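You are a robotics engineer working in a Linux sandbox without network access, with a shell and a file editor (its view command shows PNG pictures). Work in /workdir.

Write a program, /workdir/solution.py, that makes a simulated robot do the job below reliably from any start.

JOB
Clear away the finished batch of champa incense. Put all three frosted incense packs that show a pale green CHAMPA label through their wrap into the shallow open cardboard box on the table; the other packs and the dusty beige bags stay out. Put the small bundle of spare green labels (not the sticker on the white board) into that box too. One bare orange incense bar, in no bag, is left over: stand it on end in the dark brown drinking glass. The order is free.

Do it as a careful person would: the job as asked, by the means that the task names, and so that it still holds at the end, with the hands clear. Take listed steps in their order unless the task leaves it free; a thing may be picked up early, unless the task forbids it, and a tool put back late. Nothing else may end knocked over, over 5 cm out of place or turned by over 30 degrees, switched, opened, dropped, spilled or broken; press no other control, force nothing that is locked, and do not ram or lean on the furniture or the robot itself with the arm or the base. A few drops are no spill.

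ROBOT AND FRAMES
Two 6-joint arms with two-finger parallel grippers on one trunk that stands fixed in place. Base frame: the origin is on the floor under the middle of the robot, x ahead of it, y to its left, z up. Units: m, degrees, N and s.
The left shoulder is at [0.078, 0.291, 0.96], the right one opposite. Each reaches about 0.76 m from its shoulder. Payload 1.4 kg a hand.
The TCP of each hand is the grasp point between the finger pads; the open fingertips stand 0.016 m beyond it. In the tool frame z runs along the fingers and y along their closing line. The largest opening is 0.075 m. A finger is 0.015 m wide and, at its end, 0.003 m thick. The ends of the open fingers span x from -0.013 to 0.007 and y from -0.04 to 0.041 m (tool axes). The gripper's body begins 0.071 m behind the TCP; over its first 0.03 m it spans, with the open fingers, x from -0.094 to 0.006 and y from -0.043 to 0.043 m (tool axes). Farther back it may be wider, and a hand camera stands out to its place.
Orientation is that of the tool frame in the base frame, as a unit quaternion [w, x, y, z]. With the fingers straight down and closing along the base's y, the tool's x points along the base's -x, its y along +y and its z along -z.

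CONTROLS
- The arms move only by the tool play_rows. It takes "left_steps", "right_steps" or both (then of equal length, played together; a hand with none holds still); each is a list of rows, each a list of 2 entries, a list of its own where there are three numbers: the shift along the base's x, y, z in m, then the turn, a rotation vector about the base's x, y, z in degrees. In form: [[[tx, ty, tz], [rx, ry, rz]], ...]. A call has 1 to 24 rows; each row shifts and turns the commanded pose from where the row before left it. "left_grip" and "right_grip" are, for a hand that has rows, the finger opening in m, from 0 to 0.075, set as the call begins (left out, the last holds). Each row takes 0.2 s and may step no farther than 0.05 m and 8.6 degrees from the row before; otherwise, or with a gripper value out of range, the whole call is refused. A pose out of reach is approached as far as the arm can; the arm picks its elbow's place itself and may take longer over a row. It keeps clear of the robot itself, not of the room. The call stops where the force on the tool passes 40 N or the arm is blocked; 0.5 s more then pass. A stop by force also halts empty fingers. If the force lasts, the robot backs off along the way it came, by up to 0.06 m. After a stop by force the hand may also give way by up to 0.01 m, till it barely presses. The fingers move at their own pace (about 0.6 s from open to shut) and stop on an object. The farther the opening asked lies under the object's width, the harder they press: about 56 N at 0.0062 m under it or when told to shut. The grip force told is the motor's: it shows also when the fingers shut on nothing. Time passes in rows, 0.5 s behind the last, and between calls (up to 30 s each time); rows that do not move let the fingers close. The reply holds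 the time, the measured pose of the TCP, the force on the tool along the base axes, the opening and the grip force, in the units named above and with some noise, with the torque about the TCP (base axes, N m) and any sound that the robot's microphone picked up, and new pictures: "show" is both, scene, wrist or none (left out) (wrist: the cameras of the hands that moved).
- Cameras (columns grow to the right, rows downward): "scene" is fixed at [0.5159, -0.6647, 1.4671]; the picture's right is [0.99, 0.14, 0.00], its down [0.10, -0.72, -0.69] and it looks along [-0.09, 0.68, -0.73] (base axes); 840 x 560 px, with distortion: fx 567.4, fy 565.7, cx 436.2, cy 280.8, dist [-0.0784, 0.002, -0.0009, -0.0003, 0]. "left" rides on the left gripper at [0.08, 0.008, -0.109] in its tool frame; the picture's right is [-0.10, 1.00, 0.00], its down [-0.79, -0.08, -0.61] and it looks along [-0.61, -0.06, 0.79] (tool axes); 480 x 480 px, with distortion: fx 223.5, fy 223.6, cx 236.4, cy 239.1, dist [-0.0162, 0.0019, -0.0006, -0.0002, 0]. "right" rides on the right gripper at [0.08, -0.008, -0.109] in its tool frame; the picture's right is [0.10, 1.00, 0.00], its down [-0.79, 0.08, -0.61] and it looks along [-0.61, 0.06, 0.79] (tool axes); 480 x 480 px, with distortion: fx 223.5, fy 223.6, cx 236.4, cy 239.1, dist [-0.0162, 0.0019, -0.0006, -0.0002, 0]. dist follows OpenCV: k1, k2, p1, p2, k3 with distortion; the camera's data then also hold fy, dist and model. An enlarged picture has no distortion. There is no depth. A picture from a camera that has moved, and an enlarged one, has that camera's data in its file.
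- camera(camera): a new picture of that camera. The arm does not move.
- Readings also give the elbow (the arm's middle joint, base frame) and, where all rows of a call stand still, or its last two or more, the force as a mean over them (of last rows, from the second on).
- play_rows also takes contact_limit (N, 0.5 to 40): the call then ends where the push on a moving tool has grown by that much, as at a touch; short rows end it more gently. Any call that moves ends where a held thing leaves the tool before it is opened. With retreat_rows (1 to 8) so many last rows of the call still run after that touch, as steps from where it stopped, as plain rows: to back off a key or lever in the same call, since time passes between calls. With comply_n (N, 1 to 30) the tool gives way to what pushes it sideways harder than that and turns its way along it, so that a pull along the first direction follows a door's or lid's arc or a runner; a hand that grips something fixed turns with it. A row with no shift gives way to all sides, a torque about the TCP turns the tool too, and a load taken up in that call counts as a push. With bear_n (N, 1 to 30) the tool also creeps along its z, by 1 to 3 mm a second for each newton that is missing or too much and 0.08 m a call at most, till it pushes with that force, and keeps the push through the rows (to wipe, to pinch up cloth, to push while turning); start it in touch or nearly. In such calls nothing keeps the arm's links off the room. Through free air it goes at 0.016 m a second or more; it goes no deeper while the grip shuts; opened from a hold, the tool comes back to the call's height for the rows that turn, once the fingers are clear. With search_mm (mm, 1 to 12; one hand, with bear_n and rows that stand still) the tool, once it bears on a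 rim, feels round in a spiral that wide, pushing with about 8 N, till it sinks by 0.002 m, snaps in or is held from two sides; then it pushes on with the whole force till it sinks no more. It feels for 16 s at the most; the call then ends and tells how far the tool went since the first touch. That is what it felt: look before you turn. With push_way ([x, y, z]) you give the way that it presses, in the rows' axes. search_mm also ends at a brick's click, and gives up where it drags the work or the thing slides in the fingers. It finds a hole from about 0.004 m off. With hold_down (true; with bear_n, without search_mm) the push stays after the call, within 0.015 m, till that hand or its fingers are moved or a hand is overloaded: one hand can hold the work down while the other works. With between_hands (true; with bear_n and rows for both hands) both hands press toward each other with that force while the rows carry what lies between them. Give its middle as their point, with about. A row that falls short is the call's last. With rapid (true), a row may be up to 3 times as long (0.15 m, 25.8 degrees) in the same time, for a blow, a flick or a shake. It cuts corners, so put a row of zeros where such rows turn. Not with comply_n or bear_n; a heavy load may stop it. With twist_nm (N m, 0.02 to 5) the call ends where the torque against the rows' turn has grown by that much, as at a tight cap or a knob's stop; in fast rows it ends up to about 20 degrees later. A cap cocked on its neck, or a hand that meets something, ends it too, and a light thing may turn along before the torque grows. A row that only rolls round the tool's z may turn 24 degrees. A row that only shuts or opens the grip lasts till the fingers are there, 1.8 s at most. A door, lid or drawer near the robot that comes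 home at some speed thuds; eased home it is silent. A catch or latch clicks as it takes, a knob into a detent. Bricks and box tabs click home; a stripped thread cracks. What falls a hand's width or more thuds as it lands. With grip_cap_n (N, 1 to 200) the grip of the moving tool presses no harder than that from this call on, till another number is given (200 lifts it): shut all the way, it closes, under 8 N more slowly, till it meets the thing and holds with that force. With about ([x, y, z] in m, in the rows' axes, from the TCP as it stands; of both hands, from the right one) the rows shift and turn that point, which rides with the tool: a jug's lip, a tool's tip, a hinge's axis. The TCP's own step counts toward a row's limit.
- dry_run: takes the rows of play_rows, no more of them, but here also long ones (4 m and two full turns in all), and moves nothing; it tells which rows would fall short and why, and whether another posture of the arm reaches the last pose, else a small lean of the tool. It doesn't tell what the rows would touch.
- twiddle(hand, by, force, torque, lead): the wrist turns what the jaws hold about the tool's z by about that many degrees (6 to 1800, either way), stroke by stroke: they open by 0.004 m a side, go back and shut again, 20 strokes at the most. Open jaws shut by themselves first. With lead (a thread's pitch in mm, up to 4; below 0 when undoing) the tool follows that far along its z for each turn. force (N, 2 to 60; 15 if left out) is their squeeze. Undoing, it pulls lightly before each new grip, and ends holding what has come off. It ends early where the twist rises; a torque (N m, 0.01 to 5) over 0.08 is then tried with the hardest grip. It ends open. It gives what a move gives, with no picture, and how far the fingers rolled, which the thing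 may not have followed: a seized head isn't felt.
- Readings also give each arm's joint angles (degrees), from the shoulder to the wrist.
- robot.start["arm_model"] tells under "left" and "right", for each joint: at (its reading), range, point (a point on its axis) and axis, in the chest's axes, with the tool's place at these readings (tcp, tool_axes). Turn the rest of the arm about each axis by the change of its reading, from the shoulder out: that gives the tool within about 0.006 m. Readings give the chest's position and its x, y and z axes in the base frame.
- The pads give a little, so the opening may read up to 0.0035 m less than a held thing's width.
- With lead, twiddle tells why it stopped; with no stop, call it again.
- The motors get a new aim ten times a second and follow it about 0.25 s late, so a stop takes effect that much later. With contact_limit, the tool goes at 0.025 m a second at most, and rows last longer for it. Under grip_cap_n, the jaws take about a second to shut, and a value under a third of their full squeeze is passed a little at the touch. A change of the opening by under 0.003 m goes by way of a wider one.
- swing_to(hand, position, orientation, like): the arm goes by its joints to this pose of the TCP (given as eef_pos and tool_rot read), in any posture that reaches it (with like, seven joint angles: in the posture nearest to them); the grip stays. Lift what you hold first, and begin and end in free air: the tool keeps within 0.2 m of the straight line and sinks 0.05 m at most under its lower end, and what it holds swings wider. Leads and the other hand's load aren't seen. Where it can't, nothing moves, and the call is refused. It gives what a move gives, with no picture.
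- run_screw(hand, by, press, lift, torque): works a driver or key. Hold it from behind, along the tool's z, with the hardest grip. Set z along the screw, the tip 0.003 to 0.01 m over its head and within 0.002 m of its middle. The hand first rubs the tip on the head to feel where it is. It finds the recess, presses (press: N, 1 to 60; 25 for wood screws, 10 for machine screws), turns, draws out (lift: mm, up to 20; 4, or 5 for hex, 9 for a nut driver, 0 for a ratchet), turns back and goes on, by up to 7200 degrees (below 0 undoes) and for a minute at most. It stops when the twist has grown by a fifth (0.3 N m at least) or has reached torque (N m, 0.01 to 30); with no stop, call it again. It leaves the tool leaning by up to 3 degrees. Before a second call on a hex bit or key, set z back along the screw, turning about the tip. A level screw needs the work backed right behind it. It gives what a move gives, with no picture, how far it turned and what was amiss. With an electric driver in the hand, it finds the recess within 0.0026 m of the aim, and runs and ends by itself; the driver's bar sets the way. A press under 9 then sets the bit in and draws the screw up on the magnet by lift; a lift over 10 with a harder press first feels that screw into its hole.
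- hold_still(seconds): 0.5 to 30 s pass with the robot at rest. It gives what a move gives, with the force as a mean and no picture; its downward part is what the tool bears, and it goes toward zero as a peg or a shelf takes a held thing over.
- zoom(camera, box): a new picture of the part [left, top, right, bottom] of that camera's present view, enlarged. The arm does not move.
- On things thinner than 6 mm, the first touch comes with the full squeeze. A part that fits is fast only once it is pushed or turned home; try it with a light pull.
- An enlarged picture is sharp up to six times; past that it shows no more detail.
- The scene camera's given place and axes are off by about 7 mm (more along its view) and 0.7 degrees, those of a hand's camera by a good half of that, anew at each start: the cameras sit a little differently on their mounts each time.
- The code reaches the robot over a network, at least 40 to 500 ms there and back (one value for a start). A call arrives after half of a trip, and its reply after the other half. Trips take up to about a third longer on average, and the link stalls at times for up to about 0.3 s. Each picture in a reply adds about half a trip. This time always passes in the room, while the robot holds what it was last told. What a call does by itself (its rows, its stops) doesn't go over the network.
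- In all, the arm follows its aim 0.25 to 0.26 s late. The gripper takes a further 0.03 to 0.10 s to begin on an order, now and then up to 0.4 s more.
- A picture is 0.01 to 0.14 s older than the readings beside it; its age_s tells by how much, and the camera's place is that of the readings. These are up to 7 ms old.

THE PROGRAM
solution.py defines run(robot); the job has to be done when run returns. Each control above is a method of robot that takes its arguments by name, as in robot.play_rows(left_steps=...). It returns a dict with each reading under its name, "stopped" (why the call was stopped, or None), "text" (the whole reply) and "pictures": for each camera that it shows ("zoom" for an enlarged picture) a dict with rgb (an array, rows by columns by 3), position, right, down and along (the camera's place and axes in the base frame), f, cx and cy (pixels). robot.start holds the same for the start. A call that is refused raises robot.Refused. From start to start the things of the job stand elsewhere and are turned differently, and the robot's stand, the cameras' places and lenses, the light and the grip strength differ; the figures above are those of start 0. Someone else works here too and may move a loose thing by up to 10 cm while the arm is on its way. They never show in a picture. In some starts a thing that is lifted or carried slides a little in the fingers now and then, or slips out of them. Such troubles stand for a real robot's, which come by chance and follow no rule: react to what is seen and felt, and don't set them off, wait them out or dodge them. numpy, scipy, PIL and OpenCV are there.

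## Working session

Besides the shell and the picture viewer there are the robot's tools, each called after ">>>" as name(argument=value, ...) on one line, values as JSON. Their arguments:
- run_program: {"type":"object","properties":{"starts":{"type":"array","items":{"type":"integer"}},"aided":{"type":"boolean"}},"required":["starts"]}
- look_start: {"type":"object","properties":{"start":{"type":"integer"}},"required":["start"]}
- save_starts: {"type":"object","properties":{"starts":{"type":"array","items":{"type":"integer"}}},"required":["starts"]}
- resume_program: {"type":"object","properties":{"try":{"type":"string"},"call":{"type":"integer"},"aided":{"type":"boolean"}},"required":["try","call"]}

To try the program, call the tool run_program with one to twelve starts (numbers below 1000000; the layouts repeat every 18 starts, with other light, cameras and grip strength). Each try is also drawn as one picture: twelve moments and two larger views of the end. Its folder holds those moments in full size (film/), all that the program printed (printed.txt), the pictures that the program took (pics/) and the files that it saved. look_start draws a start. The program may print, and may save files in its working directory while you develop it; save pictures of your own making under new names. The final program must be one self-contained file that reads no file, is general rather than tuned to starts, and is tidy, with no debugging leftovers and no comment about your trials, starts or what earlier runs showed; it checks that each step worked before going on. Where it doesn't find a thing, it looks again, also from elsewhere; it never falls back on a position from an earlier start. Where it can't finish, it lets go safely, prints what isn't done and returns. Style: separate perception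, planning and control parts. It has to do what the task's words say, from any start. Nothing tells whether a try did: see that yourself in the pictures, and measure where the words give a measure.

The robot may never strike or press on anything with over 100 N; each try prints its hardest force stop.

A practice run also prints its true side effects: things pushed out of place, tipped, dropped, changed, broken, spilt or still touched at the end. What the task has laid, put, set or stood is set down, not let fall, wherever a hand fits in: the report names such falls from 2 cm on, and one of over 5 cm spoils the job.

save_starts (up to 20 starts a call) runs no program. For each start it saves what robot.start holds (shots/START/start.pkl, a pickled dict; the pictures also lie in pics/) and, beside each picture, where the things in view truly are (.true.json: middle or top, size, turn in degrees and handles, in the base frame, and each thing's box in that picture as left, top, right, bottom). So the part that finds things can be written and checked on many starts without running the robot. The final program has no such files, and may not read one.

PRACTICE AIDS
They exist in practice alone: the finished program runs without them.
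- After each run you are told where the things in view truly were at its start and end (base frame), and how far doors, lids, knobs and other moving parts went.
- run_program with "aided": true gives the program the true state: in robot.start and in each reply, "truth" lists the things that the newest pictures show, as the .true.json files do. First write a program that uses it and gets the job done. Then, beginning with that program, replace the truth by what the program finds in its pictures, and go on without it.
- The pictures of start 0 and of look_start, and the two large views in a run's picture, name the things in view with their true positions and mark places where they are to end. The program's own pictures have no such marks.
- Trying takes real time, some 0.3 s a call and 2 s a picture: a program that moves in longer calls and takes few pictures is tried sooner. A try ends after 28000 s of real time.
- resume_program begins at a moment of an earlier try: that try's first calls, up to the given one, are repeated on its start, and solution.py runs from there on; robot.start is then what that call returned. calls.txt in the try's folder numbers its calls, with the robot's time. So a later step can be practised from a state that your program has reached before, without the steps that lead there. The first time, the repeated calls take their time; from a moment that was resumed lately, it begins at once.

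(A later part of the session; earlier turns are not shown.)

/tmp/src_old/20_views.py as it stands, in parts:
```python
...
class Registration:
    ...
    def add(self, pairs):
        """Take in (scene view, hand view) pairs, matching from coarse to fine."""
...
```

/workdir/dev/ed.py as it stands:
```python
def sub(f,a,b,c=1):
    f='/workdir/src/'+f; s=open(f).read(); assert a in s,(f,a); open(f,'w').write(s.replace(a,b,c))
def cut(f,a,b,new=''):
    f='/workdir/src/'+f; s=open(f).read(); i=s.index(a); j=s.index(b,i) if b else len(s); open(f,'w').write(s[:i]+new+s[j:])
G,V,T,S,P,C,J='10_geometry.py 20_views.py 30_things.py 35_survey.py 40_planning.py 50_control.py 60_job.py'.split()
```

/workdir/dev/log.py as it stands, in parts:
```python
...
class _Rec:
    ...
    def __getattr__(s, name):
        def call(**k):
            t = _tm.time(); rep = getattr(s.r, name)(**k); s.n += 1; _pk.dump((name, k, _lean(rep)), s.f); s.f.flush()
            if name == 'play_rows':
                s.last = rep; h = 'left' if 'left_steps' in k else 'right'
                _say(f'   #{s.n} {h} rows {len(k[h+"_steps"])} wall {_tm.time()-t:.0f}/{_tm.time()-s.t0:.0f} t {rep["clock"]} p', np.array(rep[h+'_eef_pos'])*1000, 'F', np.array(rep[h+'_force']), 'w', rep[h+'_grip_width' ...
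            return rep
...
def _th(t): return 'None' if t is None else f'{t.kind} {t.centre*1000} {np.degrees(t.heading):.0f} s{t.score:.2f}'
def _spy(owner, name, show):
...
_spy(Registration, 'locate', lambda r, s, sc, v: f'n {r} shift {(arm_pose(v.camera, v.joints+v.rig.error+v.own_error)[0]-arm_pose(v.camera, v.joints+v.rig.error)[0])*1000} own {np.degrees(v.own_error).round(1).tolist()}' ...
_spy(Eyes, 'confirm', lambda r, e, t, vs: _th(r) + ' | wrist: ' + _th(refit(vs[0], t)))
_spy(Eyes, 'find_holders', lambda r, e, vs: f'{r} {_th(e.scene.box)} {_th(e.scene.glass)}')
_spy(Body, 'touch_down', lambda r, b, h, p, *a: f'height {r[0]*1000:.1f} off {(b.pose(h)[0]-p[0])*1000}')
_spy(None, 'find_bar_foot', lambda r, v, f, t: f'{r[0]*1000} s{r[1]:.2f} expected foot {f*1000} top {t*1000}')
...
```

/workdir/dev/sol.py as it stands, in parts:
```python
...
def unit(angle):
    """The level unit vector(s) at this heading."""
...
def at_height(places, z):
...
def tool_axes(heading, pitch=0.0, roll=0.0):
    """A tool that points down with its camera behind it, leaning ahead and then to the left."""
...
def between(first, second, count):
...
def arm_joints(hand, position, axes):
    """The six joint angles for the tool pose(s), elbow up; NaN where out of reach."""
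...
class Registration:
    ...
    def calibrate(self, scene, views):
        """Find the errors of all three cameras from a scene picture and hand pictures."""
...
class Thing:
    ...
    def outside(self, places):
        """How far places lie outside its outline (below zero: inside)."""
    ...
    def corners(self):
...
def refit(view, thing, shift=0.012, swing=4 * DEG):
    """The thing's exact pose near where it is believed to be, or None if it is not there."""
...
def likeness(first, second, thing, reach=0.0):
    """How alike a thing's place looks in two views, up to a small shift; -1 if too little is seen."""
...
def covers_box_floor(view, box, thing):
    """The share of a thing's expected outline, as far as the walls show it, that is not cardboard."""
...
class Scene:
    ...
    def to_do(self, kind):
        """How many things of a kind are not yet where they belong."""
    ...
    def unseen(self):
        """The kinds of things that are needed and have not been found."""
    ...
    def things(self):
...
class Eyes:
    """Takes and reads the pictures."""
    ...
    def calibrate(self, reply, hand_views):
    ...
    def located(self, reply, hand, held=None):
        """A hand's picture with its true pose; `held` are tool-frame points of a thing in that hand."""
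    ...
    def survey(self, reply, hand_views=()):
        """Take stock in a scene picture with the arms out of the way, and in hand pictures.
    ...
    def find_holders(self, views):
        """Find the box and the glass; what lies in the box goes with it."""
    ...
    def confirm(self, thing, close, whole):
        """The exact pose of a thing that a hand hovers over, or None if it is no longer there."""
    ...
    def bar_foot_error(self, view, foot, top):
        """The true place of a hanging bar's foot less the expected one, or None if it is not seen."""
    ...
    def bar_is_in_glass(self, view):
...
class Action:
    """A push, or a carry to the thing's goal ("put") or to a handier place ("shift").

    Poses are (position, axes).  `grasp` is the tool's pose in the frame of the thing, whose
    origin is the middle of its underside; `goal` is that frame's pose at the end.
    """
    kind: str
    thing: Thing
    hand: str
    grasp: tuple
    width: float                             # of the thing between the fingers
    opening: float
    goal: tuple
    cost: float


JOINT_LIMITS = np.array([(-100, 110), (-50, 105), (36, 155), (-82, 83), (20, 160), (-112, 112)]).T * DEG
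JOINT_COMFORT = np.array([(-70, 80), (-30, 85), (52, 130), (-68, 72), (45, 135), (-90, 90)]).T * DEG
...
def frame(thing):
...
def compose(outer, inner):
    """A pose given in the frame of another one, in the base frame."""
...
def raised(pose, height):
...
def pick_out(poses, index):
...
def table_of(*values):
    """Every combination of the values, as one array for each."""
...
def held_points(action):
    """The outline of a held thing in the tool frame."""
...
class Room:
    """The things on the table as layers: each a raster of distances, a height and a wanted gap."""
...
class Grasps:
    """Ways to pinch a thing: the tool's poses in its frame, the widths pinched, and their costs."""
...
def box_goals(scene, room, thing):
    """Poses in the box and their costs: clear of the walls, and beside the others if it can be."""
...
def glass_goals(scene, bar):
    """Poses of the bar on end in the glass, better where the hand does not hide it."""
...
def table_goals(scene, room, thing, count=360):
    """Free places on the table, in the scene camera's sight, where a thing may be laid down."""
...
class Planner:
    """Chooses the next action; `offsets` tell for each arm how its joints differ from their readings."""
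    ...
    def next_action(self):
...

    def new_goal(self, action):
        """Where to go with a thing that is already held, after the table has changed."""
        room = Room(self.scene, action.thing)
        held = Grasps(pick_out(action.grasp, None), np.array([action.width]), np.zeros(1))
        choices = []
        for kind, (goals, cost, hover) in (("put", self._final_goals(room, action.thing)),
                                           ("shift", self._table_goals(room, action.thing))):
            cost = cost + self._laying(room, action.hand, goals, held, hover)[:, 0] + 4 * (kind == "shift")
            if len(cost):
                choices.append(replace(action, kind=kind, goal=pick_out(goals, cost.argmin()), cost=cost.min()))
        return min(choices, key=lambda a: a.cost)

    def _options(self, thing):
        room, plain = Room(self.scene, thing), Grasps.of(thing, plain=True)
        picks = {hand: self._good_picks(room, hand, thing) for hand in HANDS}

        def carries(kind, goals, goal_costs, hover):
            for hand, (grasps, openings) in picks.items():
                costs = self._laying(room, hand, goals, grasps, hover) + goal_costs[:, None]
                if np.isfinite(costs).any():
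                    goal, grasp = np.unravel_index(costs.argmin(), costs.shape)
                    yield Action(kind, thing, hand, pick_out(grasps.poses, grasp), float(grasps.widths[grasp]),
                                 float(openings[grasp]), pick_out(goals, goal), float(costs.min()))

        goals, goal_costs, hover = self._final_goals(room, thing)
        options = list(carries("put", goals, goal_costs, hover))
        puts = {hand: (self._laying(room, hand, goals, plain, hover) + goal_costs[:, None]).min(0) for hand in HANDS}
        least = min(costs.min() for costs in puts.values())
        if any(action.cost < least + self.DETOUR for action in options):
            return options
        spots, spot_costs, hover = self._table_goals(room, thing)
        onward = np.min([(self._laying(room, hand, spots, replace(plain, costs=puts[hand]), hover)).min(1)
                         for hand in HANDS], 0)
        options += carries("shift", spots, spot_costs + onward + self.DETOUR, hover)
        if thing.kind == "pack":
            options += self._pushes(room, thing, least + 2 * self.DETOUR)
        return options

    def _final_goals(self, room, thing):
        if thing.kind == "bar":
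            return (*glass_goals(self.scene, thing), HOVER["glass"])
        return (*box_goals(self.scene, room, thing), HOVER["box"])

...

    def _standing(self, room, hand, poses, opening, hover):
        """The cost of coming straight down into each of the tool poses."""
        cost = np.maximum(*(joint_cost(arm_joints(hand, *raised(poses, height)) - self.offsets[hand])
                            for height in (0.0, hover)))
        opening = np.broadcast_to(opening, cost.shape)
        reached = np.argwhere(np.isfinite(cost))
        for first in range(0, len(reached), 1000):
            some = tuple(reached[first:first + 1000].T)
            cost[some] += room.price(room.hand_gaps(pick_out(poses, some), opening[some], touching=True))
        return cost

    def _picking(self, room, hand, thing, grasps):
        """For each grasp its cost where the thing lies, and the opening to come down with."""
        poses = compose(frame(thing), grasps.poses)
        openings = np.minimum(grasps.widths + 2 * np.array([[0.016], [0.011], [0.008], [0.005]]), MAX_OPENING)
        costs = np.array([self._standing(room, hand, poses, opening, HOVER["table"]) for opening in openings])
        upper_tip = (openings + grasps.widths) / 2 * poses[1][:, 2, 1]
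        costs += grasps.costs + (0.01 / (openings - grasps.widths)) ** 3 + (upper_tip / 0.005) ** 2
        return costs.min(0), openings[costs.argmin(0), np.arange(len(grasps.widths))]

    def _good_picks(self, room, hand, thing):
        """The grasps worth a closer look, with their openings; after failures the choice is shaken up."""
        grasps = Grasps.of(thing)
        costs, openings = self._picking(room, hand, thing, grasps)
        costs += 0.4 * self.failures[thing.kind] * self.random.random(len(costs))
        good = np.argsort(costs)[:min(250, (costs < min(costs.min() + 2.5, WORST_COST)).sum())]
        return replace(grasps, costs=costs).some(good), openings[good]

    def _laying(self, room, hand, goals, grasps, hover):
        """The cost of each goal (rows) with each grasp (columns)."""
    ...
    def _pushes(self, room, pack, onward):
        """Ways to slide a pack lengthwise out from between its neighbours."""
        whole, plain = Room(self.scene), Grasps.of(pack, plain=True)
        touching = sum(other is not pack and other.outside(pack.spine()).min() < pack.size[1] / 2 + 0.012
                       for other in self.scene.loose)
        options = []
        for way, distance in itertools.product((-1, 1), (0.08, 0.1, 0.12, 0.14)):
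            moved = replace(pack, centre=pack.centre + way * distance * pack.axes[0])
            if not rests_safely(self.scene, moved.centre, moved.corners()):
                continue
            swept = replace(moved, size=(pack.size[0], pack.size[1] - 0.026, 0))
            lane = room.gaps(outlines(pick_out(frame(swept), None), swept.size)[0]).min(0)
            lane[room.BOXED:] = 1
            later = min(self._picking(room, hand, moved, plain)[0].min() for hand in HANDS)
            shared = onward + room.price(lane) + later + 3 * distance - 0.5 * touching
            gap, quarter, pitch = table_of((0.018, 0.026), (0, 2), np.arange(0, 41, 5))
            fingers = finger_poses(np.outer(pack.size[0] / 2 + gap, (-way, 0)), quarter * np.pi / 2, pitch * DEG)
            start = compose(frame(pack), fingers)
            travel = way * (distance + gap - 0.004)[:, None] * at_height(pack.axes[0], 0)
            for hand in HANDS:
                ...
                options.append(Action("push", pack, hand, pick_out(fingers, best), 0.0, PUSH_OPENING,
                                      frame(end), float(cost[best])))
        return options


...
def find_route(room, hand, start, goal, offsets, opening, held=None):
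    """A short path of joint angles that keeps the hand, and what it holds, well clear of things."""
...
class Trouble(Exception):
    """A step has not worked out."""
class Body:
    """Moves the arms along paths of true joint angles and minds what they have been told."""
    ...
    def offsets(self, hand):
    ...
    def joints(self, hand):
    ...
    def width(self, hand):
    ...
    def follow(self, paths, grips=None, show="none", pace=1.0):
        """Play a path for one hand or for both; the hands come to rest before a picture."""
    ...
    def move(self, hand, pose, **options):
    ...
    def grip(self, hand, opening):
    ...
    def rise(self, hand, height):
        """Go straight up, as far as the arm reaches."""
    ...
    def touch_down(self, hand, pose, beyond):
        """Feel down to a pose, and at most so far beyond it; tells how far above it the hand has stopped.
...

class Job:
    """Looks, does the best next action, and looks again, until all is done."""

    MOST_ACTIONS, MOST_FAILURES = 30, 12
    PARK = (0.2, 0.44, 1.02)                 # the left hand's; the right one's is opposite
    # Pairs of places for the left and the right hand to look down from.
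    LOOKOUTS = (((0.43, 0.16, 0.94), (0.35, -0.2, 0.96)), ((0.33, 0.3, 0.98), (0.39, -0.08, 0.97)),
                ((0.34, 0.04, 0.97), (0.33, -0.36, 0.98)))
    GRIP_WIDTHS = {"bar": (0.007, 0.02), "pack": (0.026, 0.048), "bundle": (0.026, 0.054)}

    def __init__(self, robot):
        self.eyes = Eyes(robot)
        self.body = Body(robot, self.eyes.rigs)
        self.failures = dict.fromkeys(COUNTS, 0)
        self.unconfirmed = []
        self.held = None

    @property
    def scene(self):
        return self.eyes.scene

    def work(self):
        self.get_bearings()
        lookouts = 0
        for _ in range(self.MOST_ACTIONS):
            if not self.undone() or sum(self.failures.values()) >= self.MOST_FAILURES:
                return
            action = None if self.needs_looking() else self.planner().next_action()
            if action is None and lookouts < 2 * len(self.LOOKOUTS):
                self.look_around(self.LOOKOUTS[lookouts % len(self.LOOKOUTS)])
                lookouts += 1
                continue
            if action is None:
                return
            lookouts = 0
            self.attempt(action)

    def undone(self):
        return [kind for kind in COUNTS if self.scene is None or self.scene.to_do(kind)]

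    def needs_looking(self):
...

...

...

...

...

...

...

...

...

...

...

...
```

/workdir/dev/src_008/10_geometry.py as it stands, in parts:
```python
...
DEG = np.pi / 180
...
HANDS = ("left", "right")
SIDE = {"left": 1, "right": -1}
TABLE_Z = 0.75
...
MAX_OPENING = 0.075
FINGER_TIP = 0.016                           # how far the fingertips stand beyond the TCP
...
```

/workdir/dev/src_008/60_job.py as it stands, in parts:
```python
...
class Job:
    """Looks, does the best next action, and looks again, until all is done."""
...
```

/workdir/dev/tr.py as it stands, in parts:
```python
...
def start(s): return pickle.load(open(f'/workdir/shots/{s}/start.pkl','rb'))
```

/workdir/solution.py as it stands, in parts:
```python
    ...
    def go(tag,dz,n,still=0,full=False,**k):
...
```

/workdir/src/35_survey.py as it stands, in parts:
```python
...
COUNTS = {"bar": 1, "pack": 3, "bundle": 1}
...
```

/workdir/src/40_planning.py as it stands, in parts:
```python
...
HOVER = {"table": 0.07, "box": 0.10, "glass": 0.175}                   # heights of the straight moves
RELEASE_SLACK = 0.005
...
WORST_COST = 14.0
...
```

```bash
cd /workdir/dev; python - <<'E'
from ed import *
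cut(P,'    def new_goal(','    def _options(','''    def new_goal(self, action, kinds):
        """Where to go with a thing that is already held: the best goal for these kinds of carry."""
        room = Room(self.scene, action.thing)
        held = Grasps(pick_out(action.grasp, None), np.array([action.width]), np.zeros(1))
        for kind in kinds:
            goals, cost, hover = (self._final_goals if kind == "put" else self._table_goals)(room, action.thing)
            cost = cost + self._laying(room, action.hand, goals, held, hover)[:, 0]
            if (cost < WORST_COST).any():
                return replace(action, kind=kind, goal=pick_out(goals, cost.argmin()), cost=cost.min())
        return None

    def lookout(self, place):
        """A hand and its pose for looking down on a place of the table."""
        room = Room(self.scene)
        z, short, heading, pitch = table_of((0.96, 1.0), (0.0, 0.05, 0.1, 0.2), np.arange(-90, 91, 15) * DEG,
                                            np.arange(-10, 31, 10) * DEG)
        poses = (at_height(place - (short + 0.2 * np.tan(pitch))[:, None] * unit(heading), z),
                 tool_axes(heading, pitch))
        costs = np.array([self._standing(room, hand, poses, MAX_OPENING, 0.0) for hand in HANDS])
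        costs += 10 * short + 5 * (z - 0.96) + pitch ** 2 + 0.1 * heading ** 2
        hand, best = np.unravel_index(costs.argmin(), costs.shape)
        return HANDS[hand], pick_out(poses, best)

''')
cut(P,'    def _final_goals(','    def _standing(','''    def _shaken(self, costs, thing):
        """After failures with a kind of thing, the choices for it are shaken up."""
        return costs + 0.4 * self.failures[thing.kind] * self.random.random(len(costs))

    def _final_goals(self, room, thing):
        bar = thing.kind == "bar"
        goals, costs = glass_goals(self.scene, thing) if bar else box_goals(self.scene, room, thing)
        return goals, self._shaken(costs, thing), HOVER["glass" if bar else "box"]

    def _table_goals(self, room, thing):
        goals, costs = table_goals(self.scene, room, thing)
        return goals, self._shaken(costs, thing), HOVER["table"]

''')
sub(P,'''        """The grasps worth a closer look, with their openings; after failures the choice is shaken up."""''','''        """The grasps worth a closer look, with their openings."""''')
sub(P,'''        costs += 0.4 * self.failures[thing.kind] * self.random.random(len(costs))
        good''','''        costs = self._shaken(costs, thing)
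        good''')

cut(J,'class Job:',None,'''class Job:
    """Looks, does the best next action, and looks again, until all is done."""

    MOST_ACTIONS, MOST_FAILURES = 36, 12
    PARK = (0.24, 0.44, 1.0)                 # the left hand's; the right one's is opposite
    FIRST_LOOK = {"left": (0.43, 0.16, 0.94), "right": (0.35, -0.2, 0.96)}
    LOOKOUTS = ((0.45, 0.1), (0.42, -0.2), (0.62, -0.05), (0.55, 0.25), (0.3, 0.0), (0.55, -0.35))
    LAST_LOOK = 0.03                         # how high over its grasp a hand takes its last picture
    GRIP_WIDTHS = {"bar": (0.007, 0.02), "pack": (0.026, 0.048), "bundle": (0.026, 0.054)}

    def __init__(self, robot):
        self.eyes = Eyes(robot)
        self.body = Body(robot, self.eyes.rigs)
        self.failures = dict.fromkeys(COUNTS, 0)
        self.unconfirmed = []
        self.held = None

    @property
    def scene(self):
        return self.eyes.scene

    def work(self):
        self.get_bearings()
        lookouts = list(self.LOOKOUTS)
        for _ in range(self.MOST_ACTIONS):
            if not self.undone() or sum(self.failures.values()) >= self.MOST_FAILURES:
                return
            action = self.planner().next_action() if self.scene.box and self.scene.glass else None
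            if action:
                self.attempt(action)
                lookouts = list(self.LOOKOUTS)
            elif lookouts:
                self.scene.loose = [thing for thing in self.scene.loose if thing.view.camera != "scene"]
                self.look_at(lookouts.pop(0))
            else:
                return

    def undone(self):
        return [kind for kind in COUNTS if self.scene is None or self.scene.to_do(kind)]

    def planner(self):
        return Planner(self.scene, {hand: self.eyes.rigs[hand].error for hand in HANDS}, self.failures)

    def note(self, trouble, kind):
        print(f"The {kind} needs another try: {trouble}.")
        self.failures[kind] += 1

    # ---- looking ----

    def get_bearings(self):
        """Calibrate the cameras against each other and take stock of the table."""
        views = [self.eyes.view(self.body.reply, hand) for hand in HANDS]
        reply = self.move_both({h: (np.array(self.FIRST_LOOK[h]), tool_axes(0.0)) for h in HANDS}, "wrist")
        views += [self.eyes.view(reply, hand) for hand in HANDS]
        reply = self.move_both({hand: self.park_pose(hand) for hand in HANDS}, "scene")
        self.eyes.calibrate(reply, views)
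        self.eyes.survey(reply, views[::-1])

    def look_at(self, place):
        """Take stock again, with a hand's picture of a place besides."""
        hand, pose = self.planner().lookout(np.asarray(place))
        view = self.eyes.located(self.travel(hand, pose, MAX_OPENING, "wrist"), hand)
        self.eyes.survey(self.park(hand), [view])

    def locate_hand(self, reply, hand):
        view = self.eyes.located(reply, hand, held_points(self.held) if self.held else None)
        self.body.posture_errors[hand] = view.own_error
        return view

    def holders_moved(self, view):
        before = self.scene.box, self.scene.glass
        self.eyes.find_holders([view])
        return any(np.abs(old.corners() - new.corners()).max() > 0.012
                   for old, new in zip(before, (self.scene.box, self.scene.glass)))

    # ---- moving ----

    def move_both(self, poses, show):
        """Take both hands, high over everything, to their poses."""
        return self.body.follow({hand: between(self.body.joints(hand), arm_joints(hand, *pose), 30)
                                 for hand, pose in poses.items()}, show=show)

    def travel(self, hand, pose, opening, show):
        """Go through the air to a pose; the fingers go to the opening, if one is given."""
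        self.body.posture_errors[hand] = np.zeros(6)
        room = Room(self.scene, self.held and self.held.thing)
        route = find_route(room, hand, self.body.joints(hand), arm_joints(hand, *pose), self.body.offsets(hand),
                           opening or self.body.width(hand), self.held and held_points(self.held))
        return self.body.follow({hand: route}, {hand: opening} if opening else {}, show)

    def park_pose(self, hand):
        return np.array(self.PARK) * [1, SIDE[hand], 1], tool_axes(0.0, 15 * DEG)

    def park(self, hand):
        try:
            return self.travel(hand, self.park_pose(hand), None, "scene")
        except Trouble:
            self.body.rise(hand, 0.08)
            return self.travel(hand, self.park_pose(hand), None, "scene")

    # ---- actions ----

    def attempt(self, action):
        """Do an action, get the arm out of the way, and see what has come of it."""
        hand, thing = action.hand, action.thing
        placed, moved = None, False
        try:
            pose = self.approach(action)
            (self.push if action.kind == "push" else self.pick)(action, pose)
            moved = True
            if self.held:
                placed = self.carry(hand)
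        except Trouble as trouble:
            self.note(trouble, thing.kind)
            self.back_off(hand)
        if moved or thing.view.camera != "scene":
            self.scene.loose.remove(thing)
        reply = self.park(hand)
        if placed:
            self.check_placed(placed, self.eyes.view(reply, "scene"))
        self.eyes.survey(reply)
        if thing.kind in self.scene.dropped and thing.kind in self.scene.unseen():
            self.look_at(self.scene.box.centre)

    def approach(self, action):
        """Go close above the thing and look again; gives the tool's pose for where it truly lies."""
        hand, thing = action.hand, action.thing
        pose = compose(frame(thing), action.grasp)
        reply = self.travel(hand, raised(pose, action.hover), action.opening, "both")
        self.scene.clutter.clear([self.locate_hand(reply, hand)], self.scene.things())
        if self.holders_moved(self.eyes.view(reply, "scene")):
            raise Trouble("the box or the glass has been moved")
        reply = self.body.move(hand, raised(pose, self.LAST_LOOK), show="both")
        close = self.eyes.view(reply, hand)
        close.own_error = self.body.posture_errors[hand]
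        found = self.eyes.confirm(thing, close, self.eyes.view(reply, "scene"))
        if found is None and not any(np.linalg.norm(thing.centre - c) < 0.006 for c in self.unconfirmed):
            self.unconfirmed.append(thing.centre)
            raise Trouble("it is not where it was seen")
        return compose(frame(found or thing), action.grasp)

    def push(self, action, start):
        hand = action.hand
        if self.body.touch_down(hand, start, 0.012) > 0.011:
            raise Trouble("the fingers have not got down behind it")
        end = start[0] + action.goal[0] - frame(action.thing)[0]
        self.body.move(hand, (at_height(end, self.body.pose(hand)[0][2]), start[1]), pace=0.45)
        self.body.rise(hand, action.hover)

    def pick(self, action, pose):
        hand, (least, most) = action.hand, self.GRIP_WIDTHS[action.thing.kind]
        if self.body.touch_down(hand, pose, 0.014) > 0.013:
            raise Trouble("the fingers have not got down beside it")
        if not least < self.body.grip(hand, 0.0) < most:
            self.body.grip(hand, action.opening)
            raise Trouble("the fingers have not closed on it")
        self.held = action

    def still_holds(self):
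        if self.held and self.body.width(self.held.hand) < self.GRIP_WIDTHS[self.held.thing.kind][0]:
            self.scene.dropped.add(self.held.thing.kind)
            self.held = None
        return bool(self.held)

    def check_held(self):
        if not self.still_holds():
            raise Trouble("it has slipped from the fingers")

    def carry(self, hand):
        """Lift the held thing and set it down at its goal; gives it if it now is where it belongs."""
        self.body.rise(hand, self.held.hover)
        for _ in range(3):
            self.check_held()
            action = self.held
            where = "table" if action.kind == "shift" else "glass" if action.thing.kind == "bar" else "box"
            pose = compose(action.goal, action.grasp)
            reply = self.travel(hand, raised(pose, HOVER[where]), None, "both")
            self.check_held()
            whole = self.eyes.view(reply, "scene")
            if not self.holders_moved(whole):
                break
            self.held = self.planner().new_goal(action, (action.kind, "shift")) or action
        else:
            raise Trouble("its place keeps changing")
        if where == "glass":
            pose = self.aim_bar(action, pose, whole)
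        else:
            self.locate_hand(reply, hand)
        self.set_down(hand, pose, where)
        position, axes = action.goal
        heading = np.arctan2(axes[1, 0], axes[0, 0])
        return replace(action.thing, centre=position[:2], heading=heading, foot=position[2]) if where != "table" else None

    def aim_bar(self, action, pose, view):
        """Bring the hanging bar's foot over the middle of the glass; gives the corrected goal of the tool."""
        hand, (length, _, height) = action.hand, action.thing.size
        ends = (np.array([(-length, 0, height), (length, 0, height)]) / 2 - action.grasp[0]) @ action.grasp[1]
        ends = ends[np.argsort(ends @ pose[1][2])]
        for above in (0.155, None):
            position, axes = self.body.pose(hand)
            error = self.eyes.bar_foot_error(view, *(position + ends @ axes.T))
            if error is None:
                raise Trouble("its foot is not seen over the glass")
            corrected = pose[0] - error, pose[1]
            if above:
                view = self.eyes.view(self.body.move(hand, raised(corrected, above), show="scene"), "scene")
        return corrected

    def set_down(self, hand, pose, where):
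        expected = 0.0 if where == "glass" else self.held.goal[0][2] - TABLE_Z
        height = self.body.touch_down(hand, pose, expected + 0.022)
        self.check_held()
        if expected + height > (0.03 if where == "table" else 0.052):
            raise Trouble("something is in the way where it should go")
        self.let_go(hand, 0.014 if where == "glass" else RELEASE_SLACK)
        self.body.rise(hand, min(HOVER[where], 0.1))

    def let_go(self, hand, slack):
        self.body.grip(hand, min(self.body.width(hand) + 0.002 + 2 * slack, MAX_OPENING))
        self.held = None

    def back_off(self, hand):
        """After trouble: rise clear of everything, and lay what is still held down on the table."""
        for _ in range(3):
            try:
                position, axes = self.body.pose(hand)
                held = held_points(self.held) if self.still_holds() else [(0, 0, FINGER_TIP)]
                clear = HOVER["glass" if self.held and self.held.thing.kind == "bar" else "box"]
                self.body.rise(hand, max(TABLE_Z + clear - (position + held @ axes.T)[:, 2].min(), 0.0))
                if self.held:
                    spare = self.planner().new_goal(self.held, ("shift", "put")) or self.held
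                    self.held = replace(spare, hover=0.0)
                    self.carry(hand)
                return
            except Trouble as trouble:
                self.note(trouble, self.held.thing.kind if self.held else "pack")
        self.put_down_here()

    def put_down_here(self):
        """The last resort: lower what is held until it rests on something, and let go."""
        if self.still_holds():
            hand = self.held.hand
            position, axes = self.body.pose(hand)
            self.body.touch_down(hand, (at_height(position, TABLE_Z + FINGER_TIP), axes), 0.01)
            self.let_go(hand, RELEASE_SLACK)
            self.body.rise(hand, HOVER["box"])

    def check_placed(self, thing, view):
        self.eyes.find_holders([view])
        if thing.kind == "bar":
            self.scene.bar_stands = self.eyes.bar_is_in_glass(view)
            return
        share = covers_box_floor(view, self.scene.box, thing)
        if share is None or share > 0.2:
            self.scene.boxed.append(thing)


def run(robot):
    job = Job(robot)
    try:
        job.work()
    except Trouble as trouble:
        print(f"The job cannot go on: {trouble}.")
        job.put_down_here()
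    for kind in job.undone():
        print(f"Not done: {kind}.")
''')
sub(P,'''    goal: tuple
    cost: float

''','''    goal: tuple
    cost: float
    hover: float                             # how high over the thing the hand comes and leaves

''')
sub(P,'''float(openings[grasp]), pick_out(goals, goal), float(costs.min()))''','''float(openings[grasp]), pick_out(goals, goal), float(costs.min()),
                                 self._hover(thing))''')
sub(P,'frame(end), float(cost[best])))','frame(end), float(cost[best]), HOVER["table"]))')
sub(P,'''opening, HOVER["table"]) for opening in openings])''','''opening, self._hover(thing)) for opening in openings])''')
sub(P,'''    def _shaken(''','''    def _hover(self, thing):
        return HOVER["box" if self.scene.box.outside(thing.centre) < 0 else "table"]

    def _shaken(''')
E
python - <<'E'
s=open('/workdir/dev/log.py').read()
s=s.replace('''_spy(Eyes, 'confirm', lambda r, e, t, vs: _th(r) + ' | wrist: ' + _th(refit(vs[0], t)))''','''_spy(Eyes, 'confirm', lambda r, e, t, c, w: _th(r) + ' | wrist: ' + _th(refit(c, t, 0.03)) + f' like {likeness(t.view, c, t, 0.006):.2f} {likeness(t.view, w, t):.2f}')
_spy(Planner, 'lookout', lambda r, p, pl: f'{pl*1000} {r[0]} {r[1][0]*1000}')
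_spy(Job, 'note', lambda r, j, t, k: f'!!!! {k}: {t}')''')
s=s.replace('''f'{r} {_th(e.scene.box)} {_th(e.scene.glass)}')''','''f'{_th(e.scene.box)} {_th(e.scene.glass)}')''').replace("f'height {r[0]*1000:.1f} off","f'height {r*1000:.1f} off")
s=s.replace('''rep['stopped'] or '')''','''(rep['stopped'] or '')[:90], 'SHORT' if any('out of reach' in x for x in rep) else '')''')
open('/workdir/dev/log.py','w').write(s)
E
cat fake.py
```

```text
# dry test of the logic on recorded survey pictures (no physics)
import sys,pickle,glob,os,numpy as np
from scipy.spatial.transform import Rotation as Rot
os.chdir('/tmp'); sys.path.insert(0,'/workdir'); import solution as S
L=pickle.load(open(glob.glob(f'/workdir/runs/00[67]_start{sys.argv[1]}/log.pkl')[0],'rb'))
class R:
    Refused=KeyError; start=L[0][1]; n=0
    def __init__(s): s.p={h:S.read_pose(s.start,h) for h in S.HANDS}; s.w={h:0.075 for h in S.HANDS}
    def play_rows(s,show='none',**k):
        s.n+=1; r=dict(L[min(s.n,2)][1]); r['pictures']={**L[1][1]['pictures'],**L[2][1]['pictures']}
        if s.n>int(sys.argv[2]): raise SystemExit
        for h in S.HANDS:
            for t,v in k.get(h+'_steps',[]):
                assert np.linalg.norm(t)<=0.05 and np.linalg.norm(v)<=8.6,(t,v); s.p[h]=(s.p[h][0]+t,S.turn(np.radians(v))@s.p[h][1])
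            if h+'_grip' in k: s.w[h]=k[h+'_grip'] or (0.013 if s.n<10 else 0.035)
            if s.n>2: r[h+'_eef_pos']=s.p[h][0].tolist(); r[h+'_tool_rot']=np.roll(Rot.from_matrix(s.p[h][1]).as_quat(),1).tolist(); r[h+'_grip_width']=s.w[h]
        return r
    def zoom(s,camera,box): return {'pictures':{'zoom':L[2][1]['pictures']['scene']}}
S.run(R())
```

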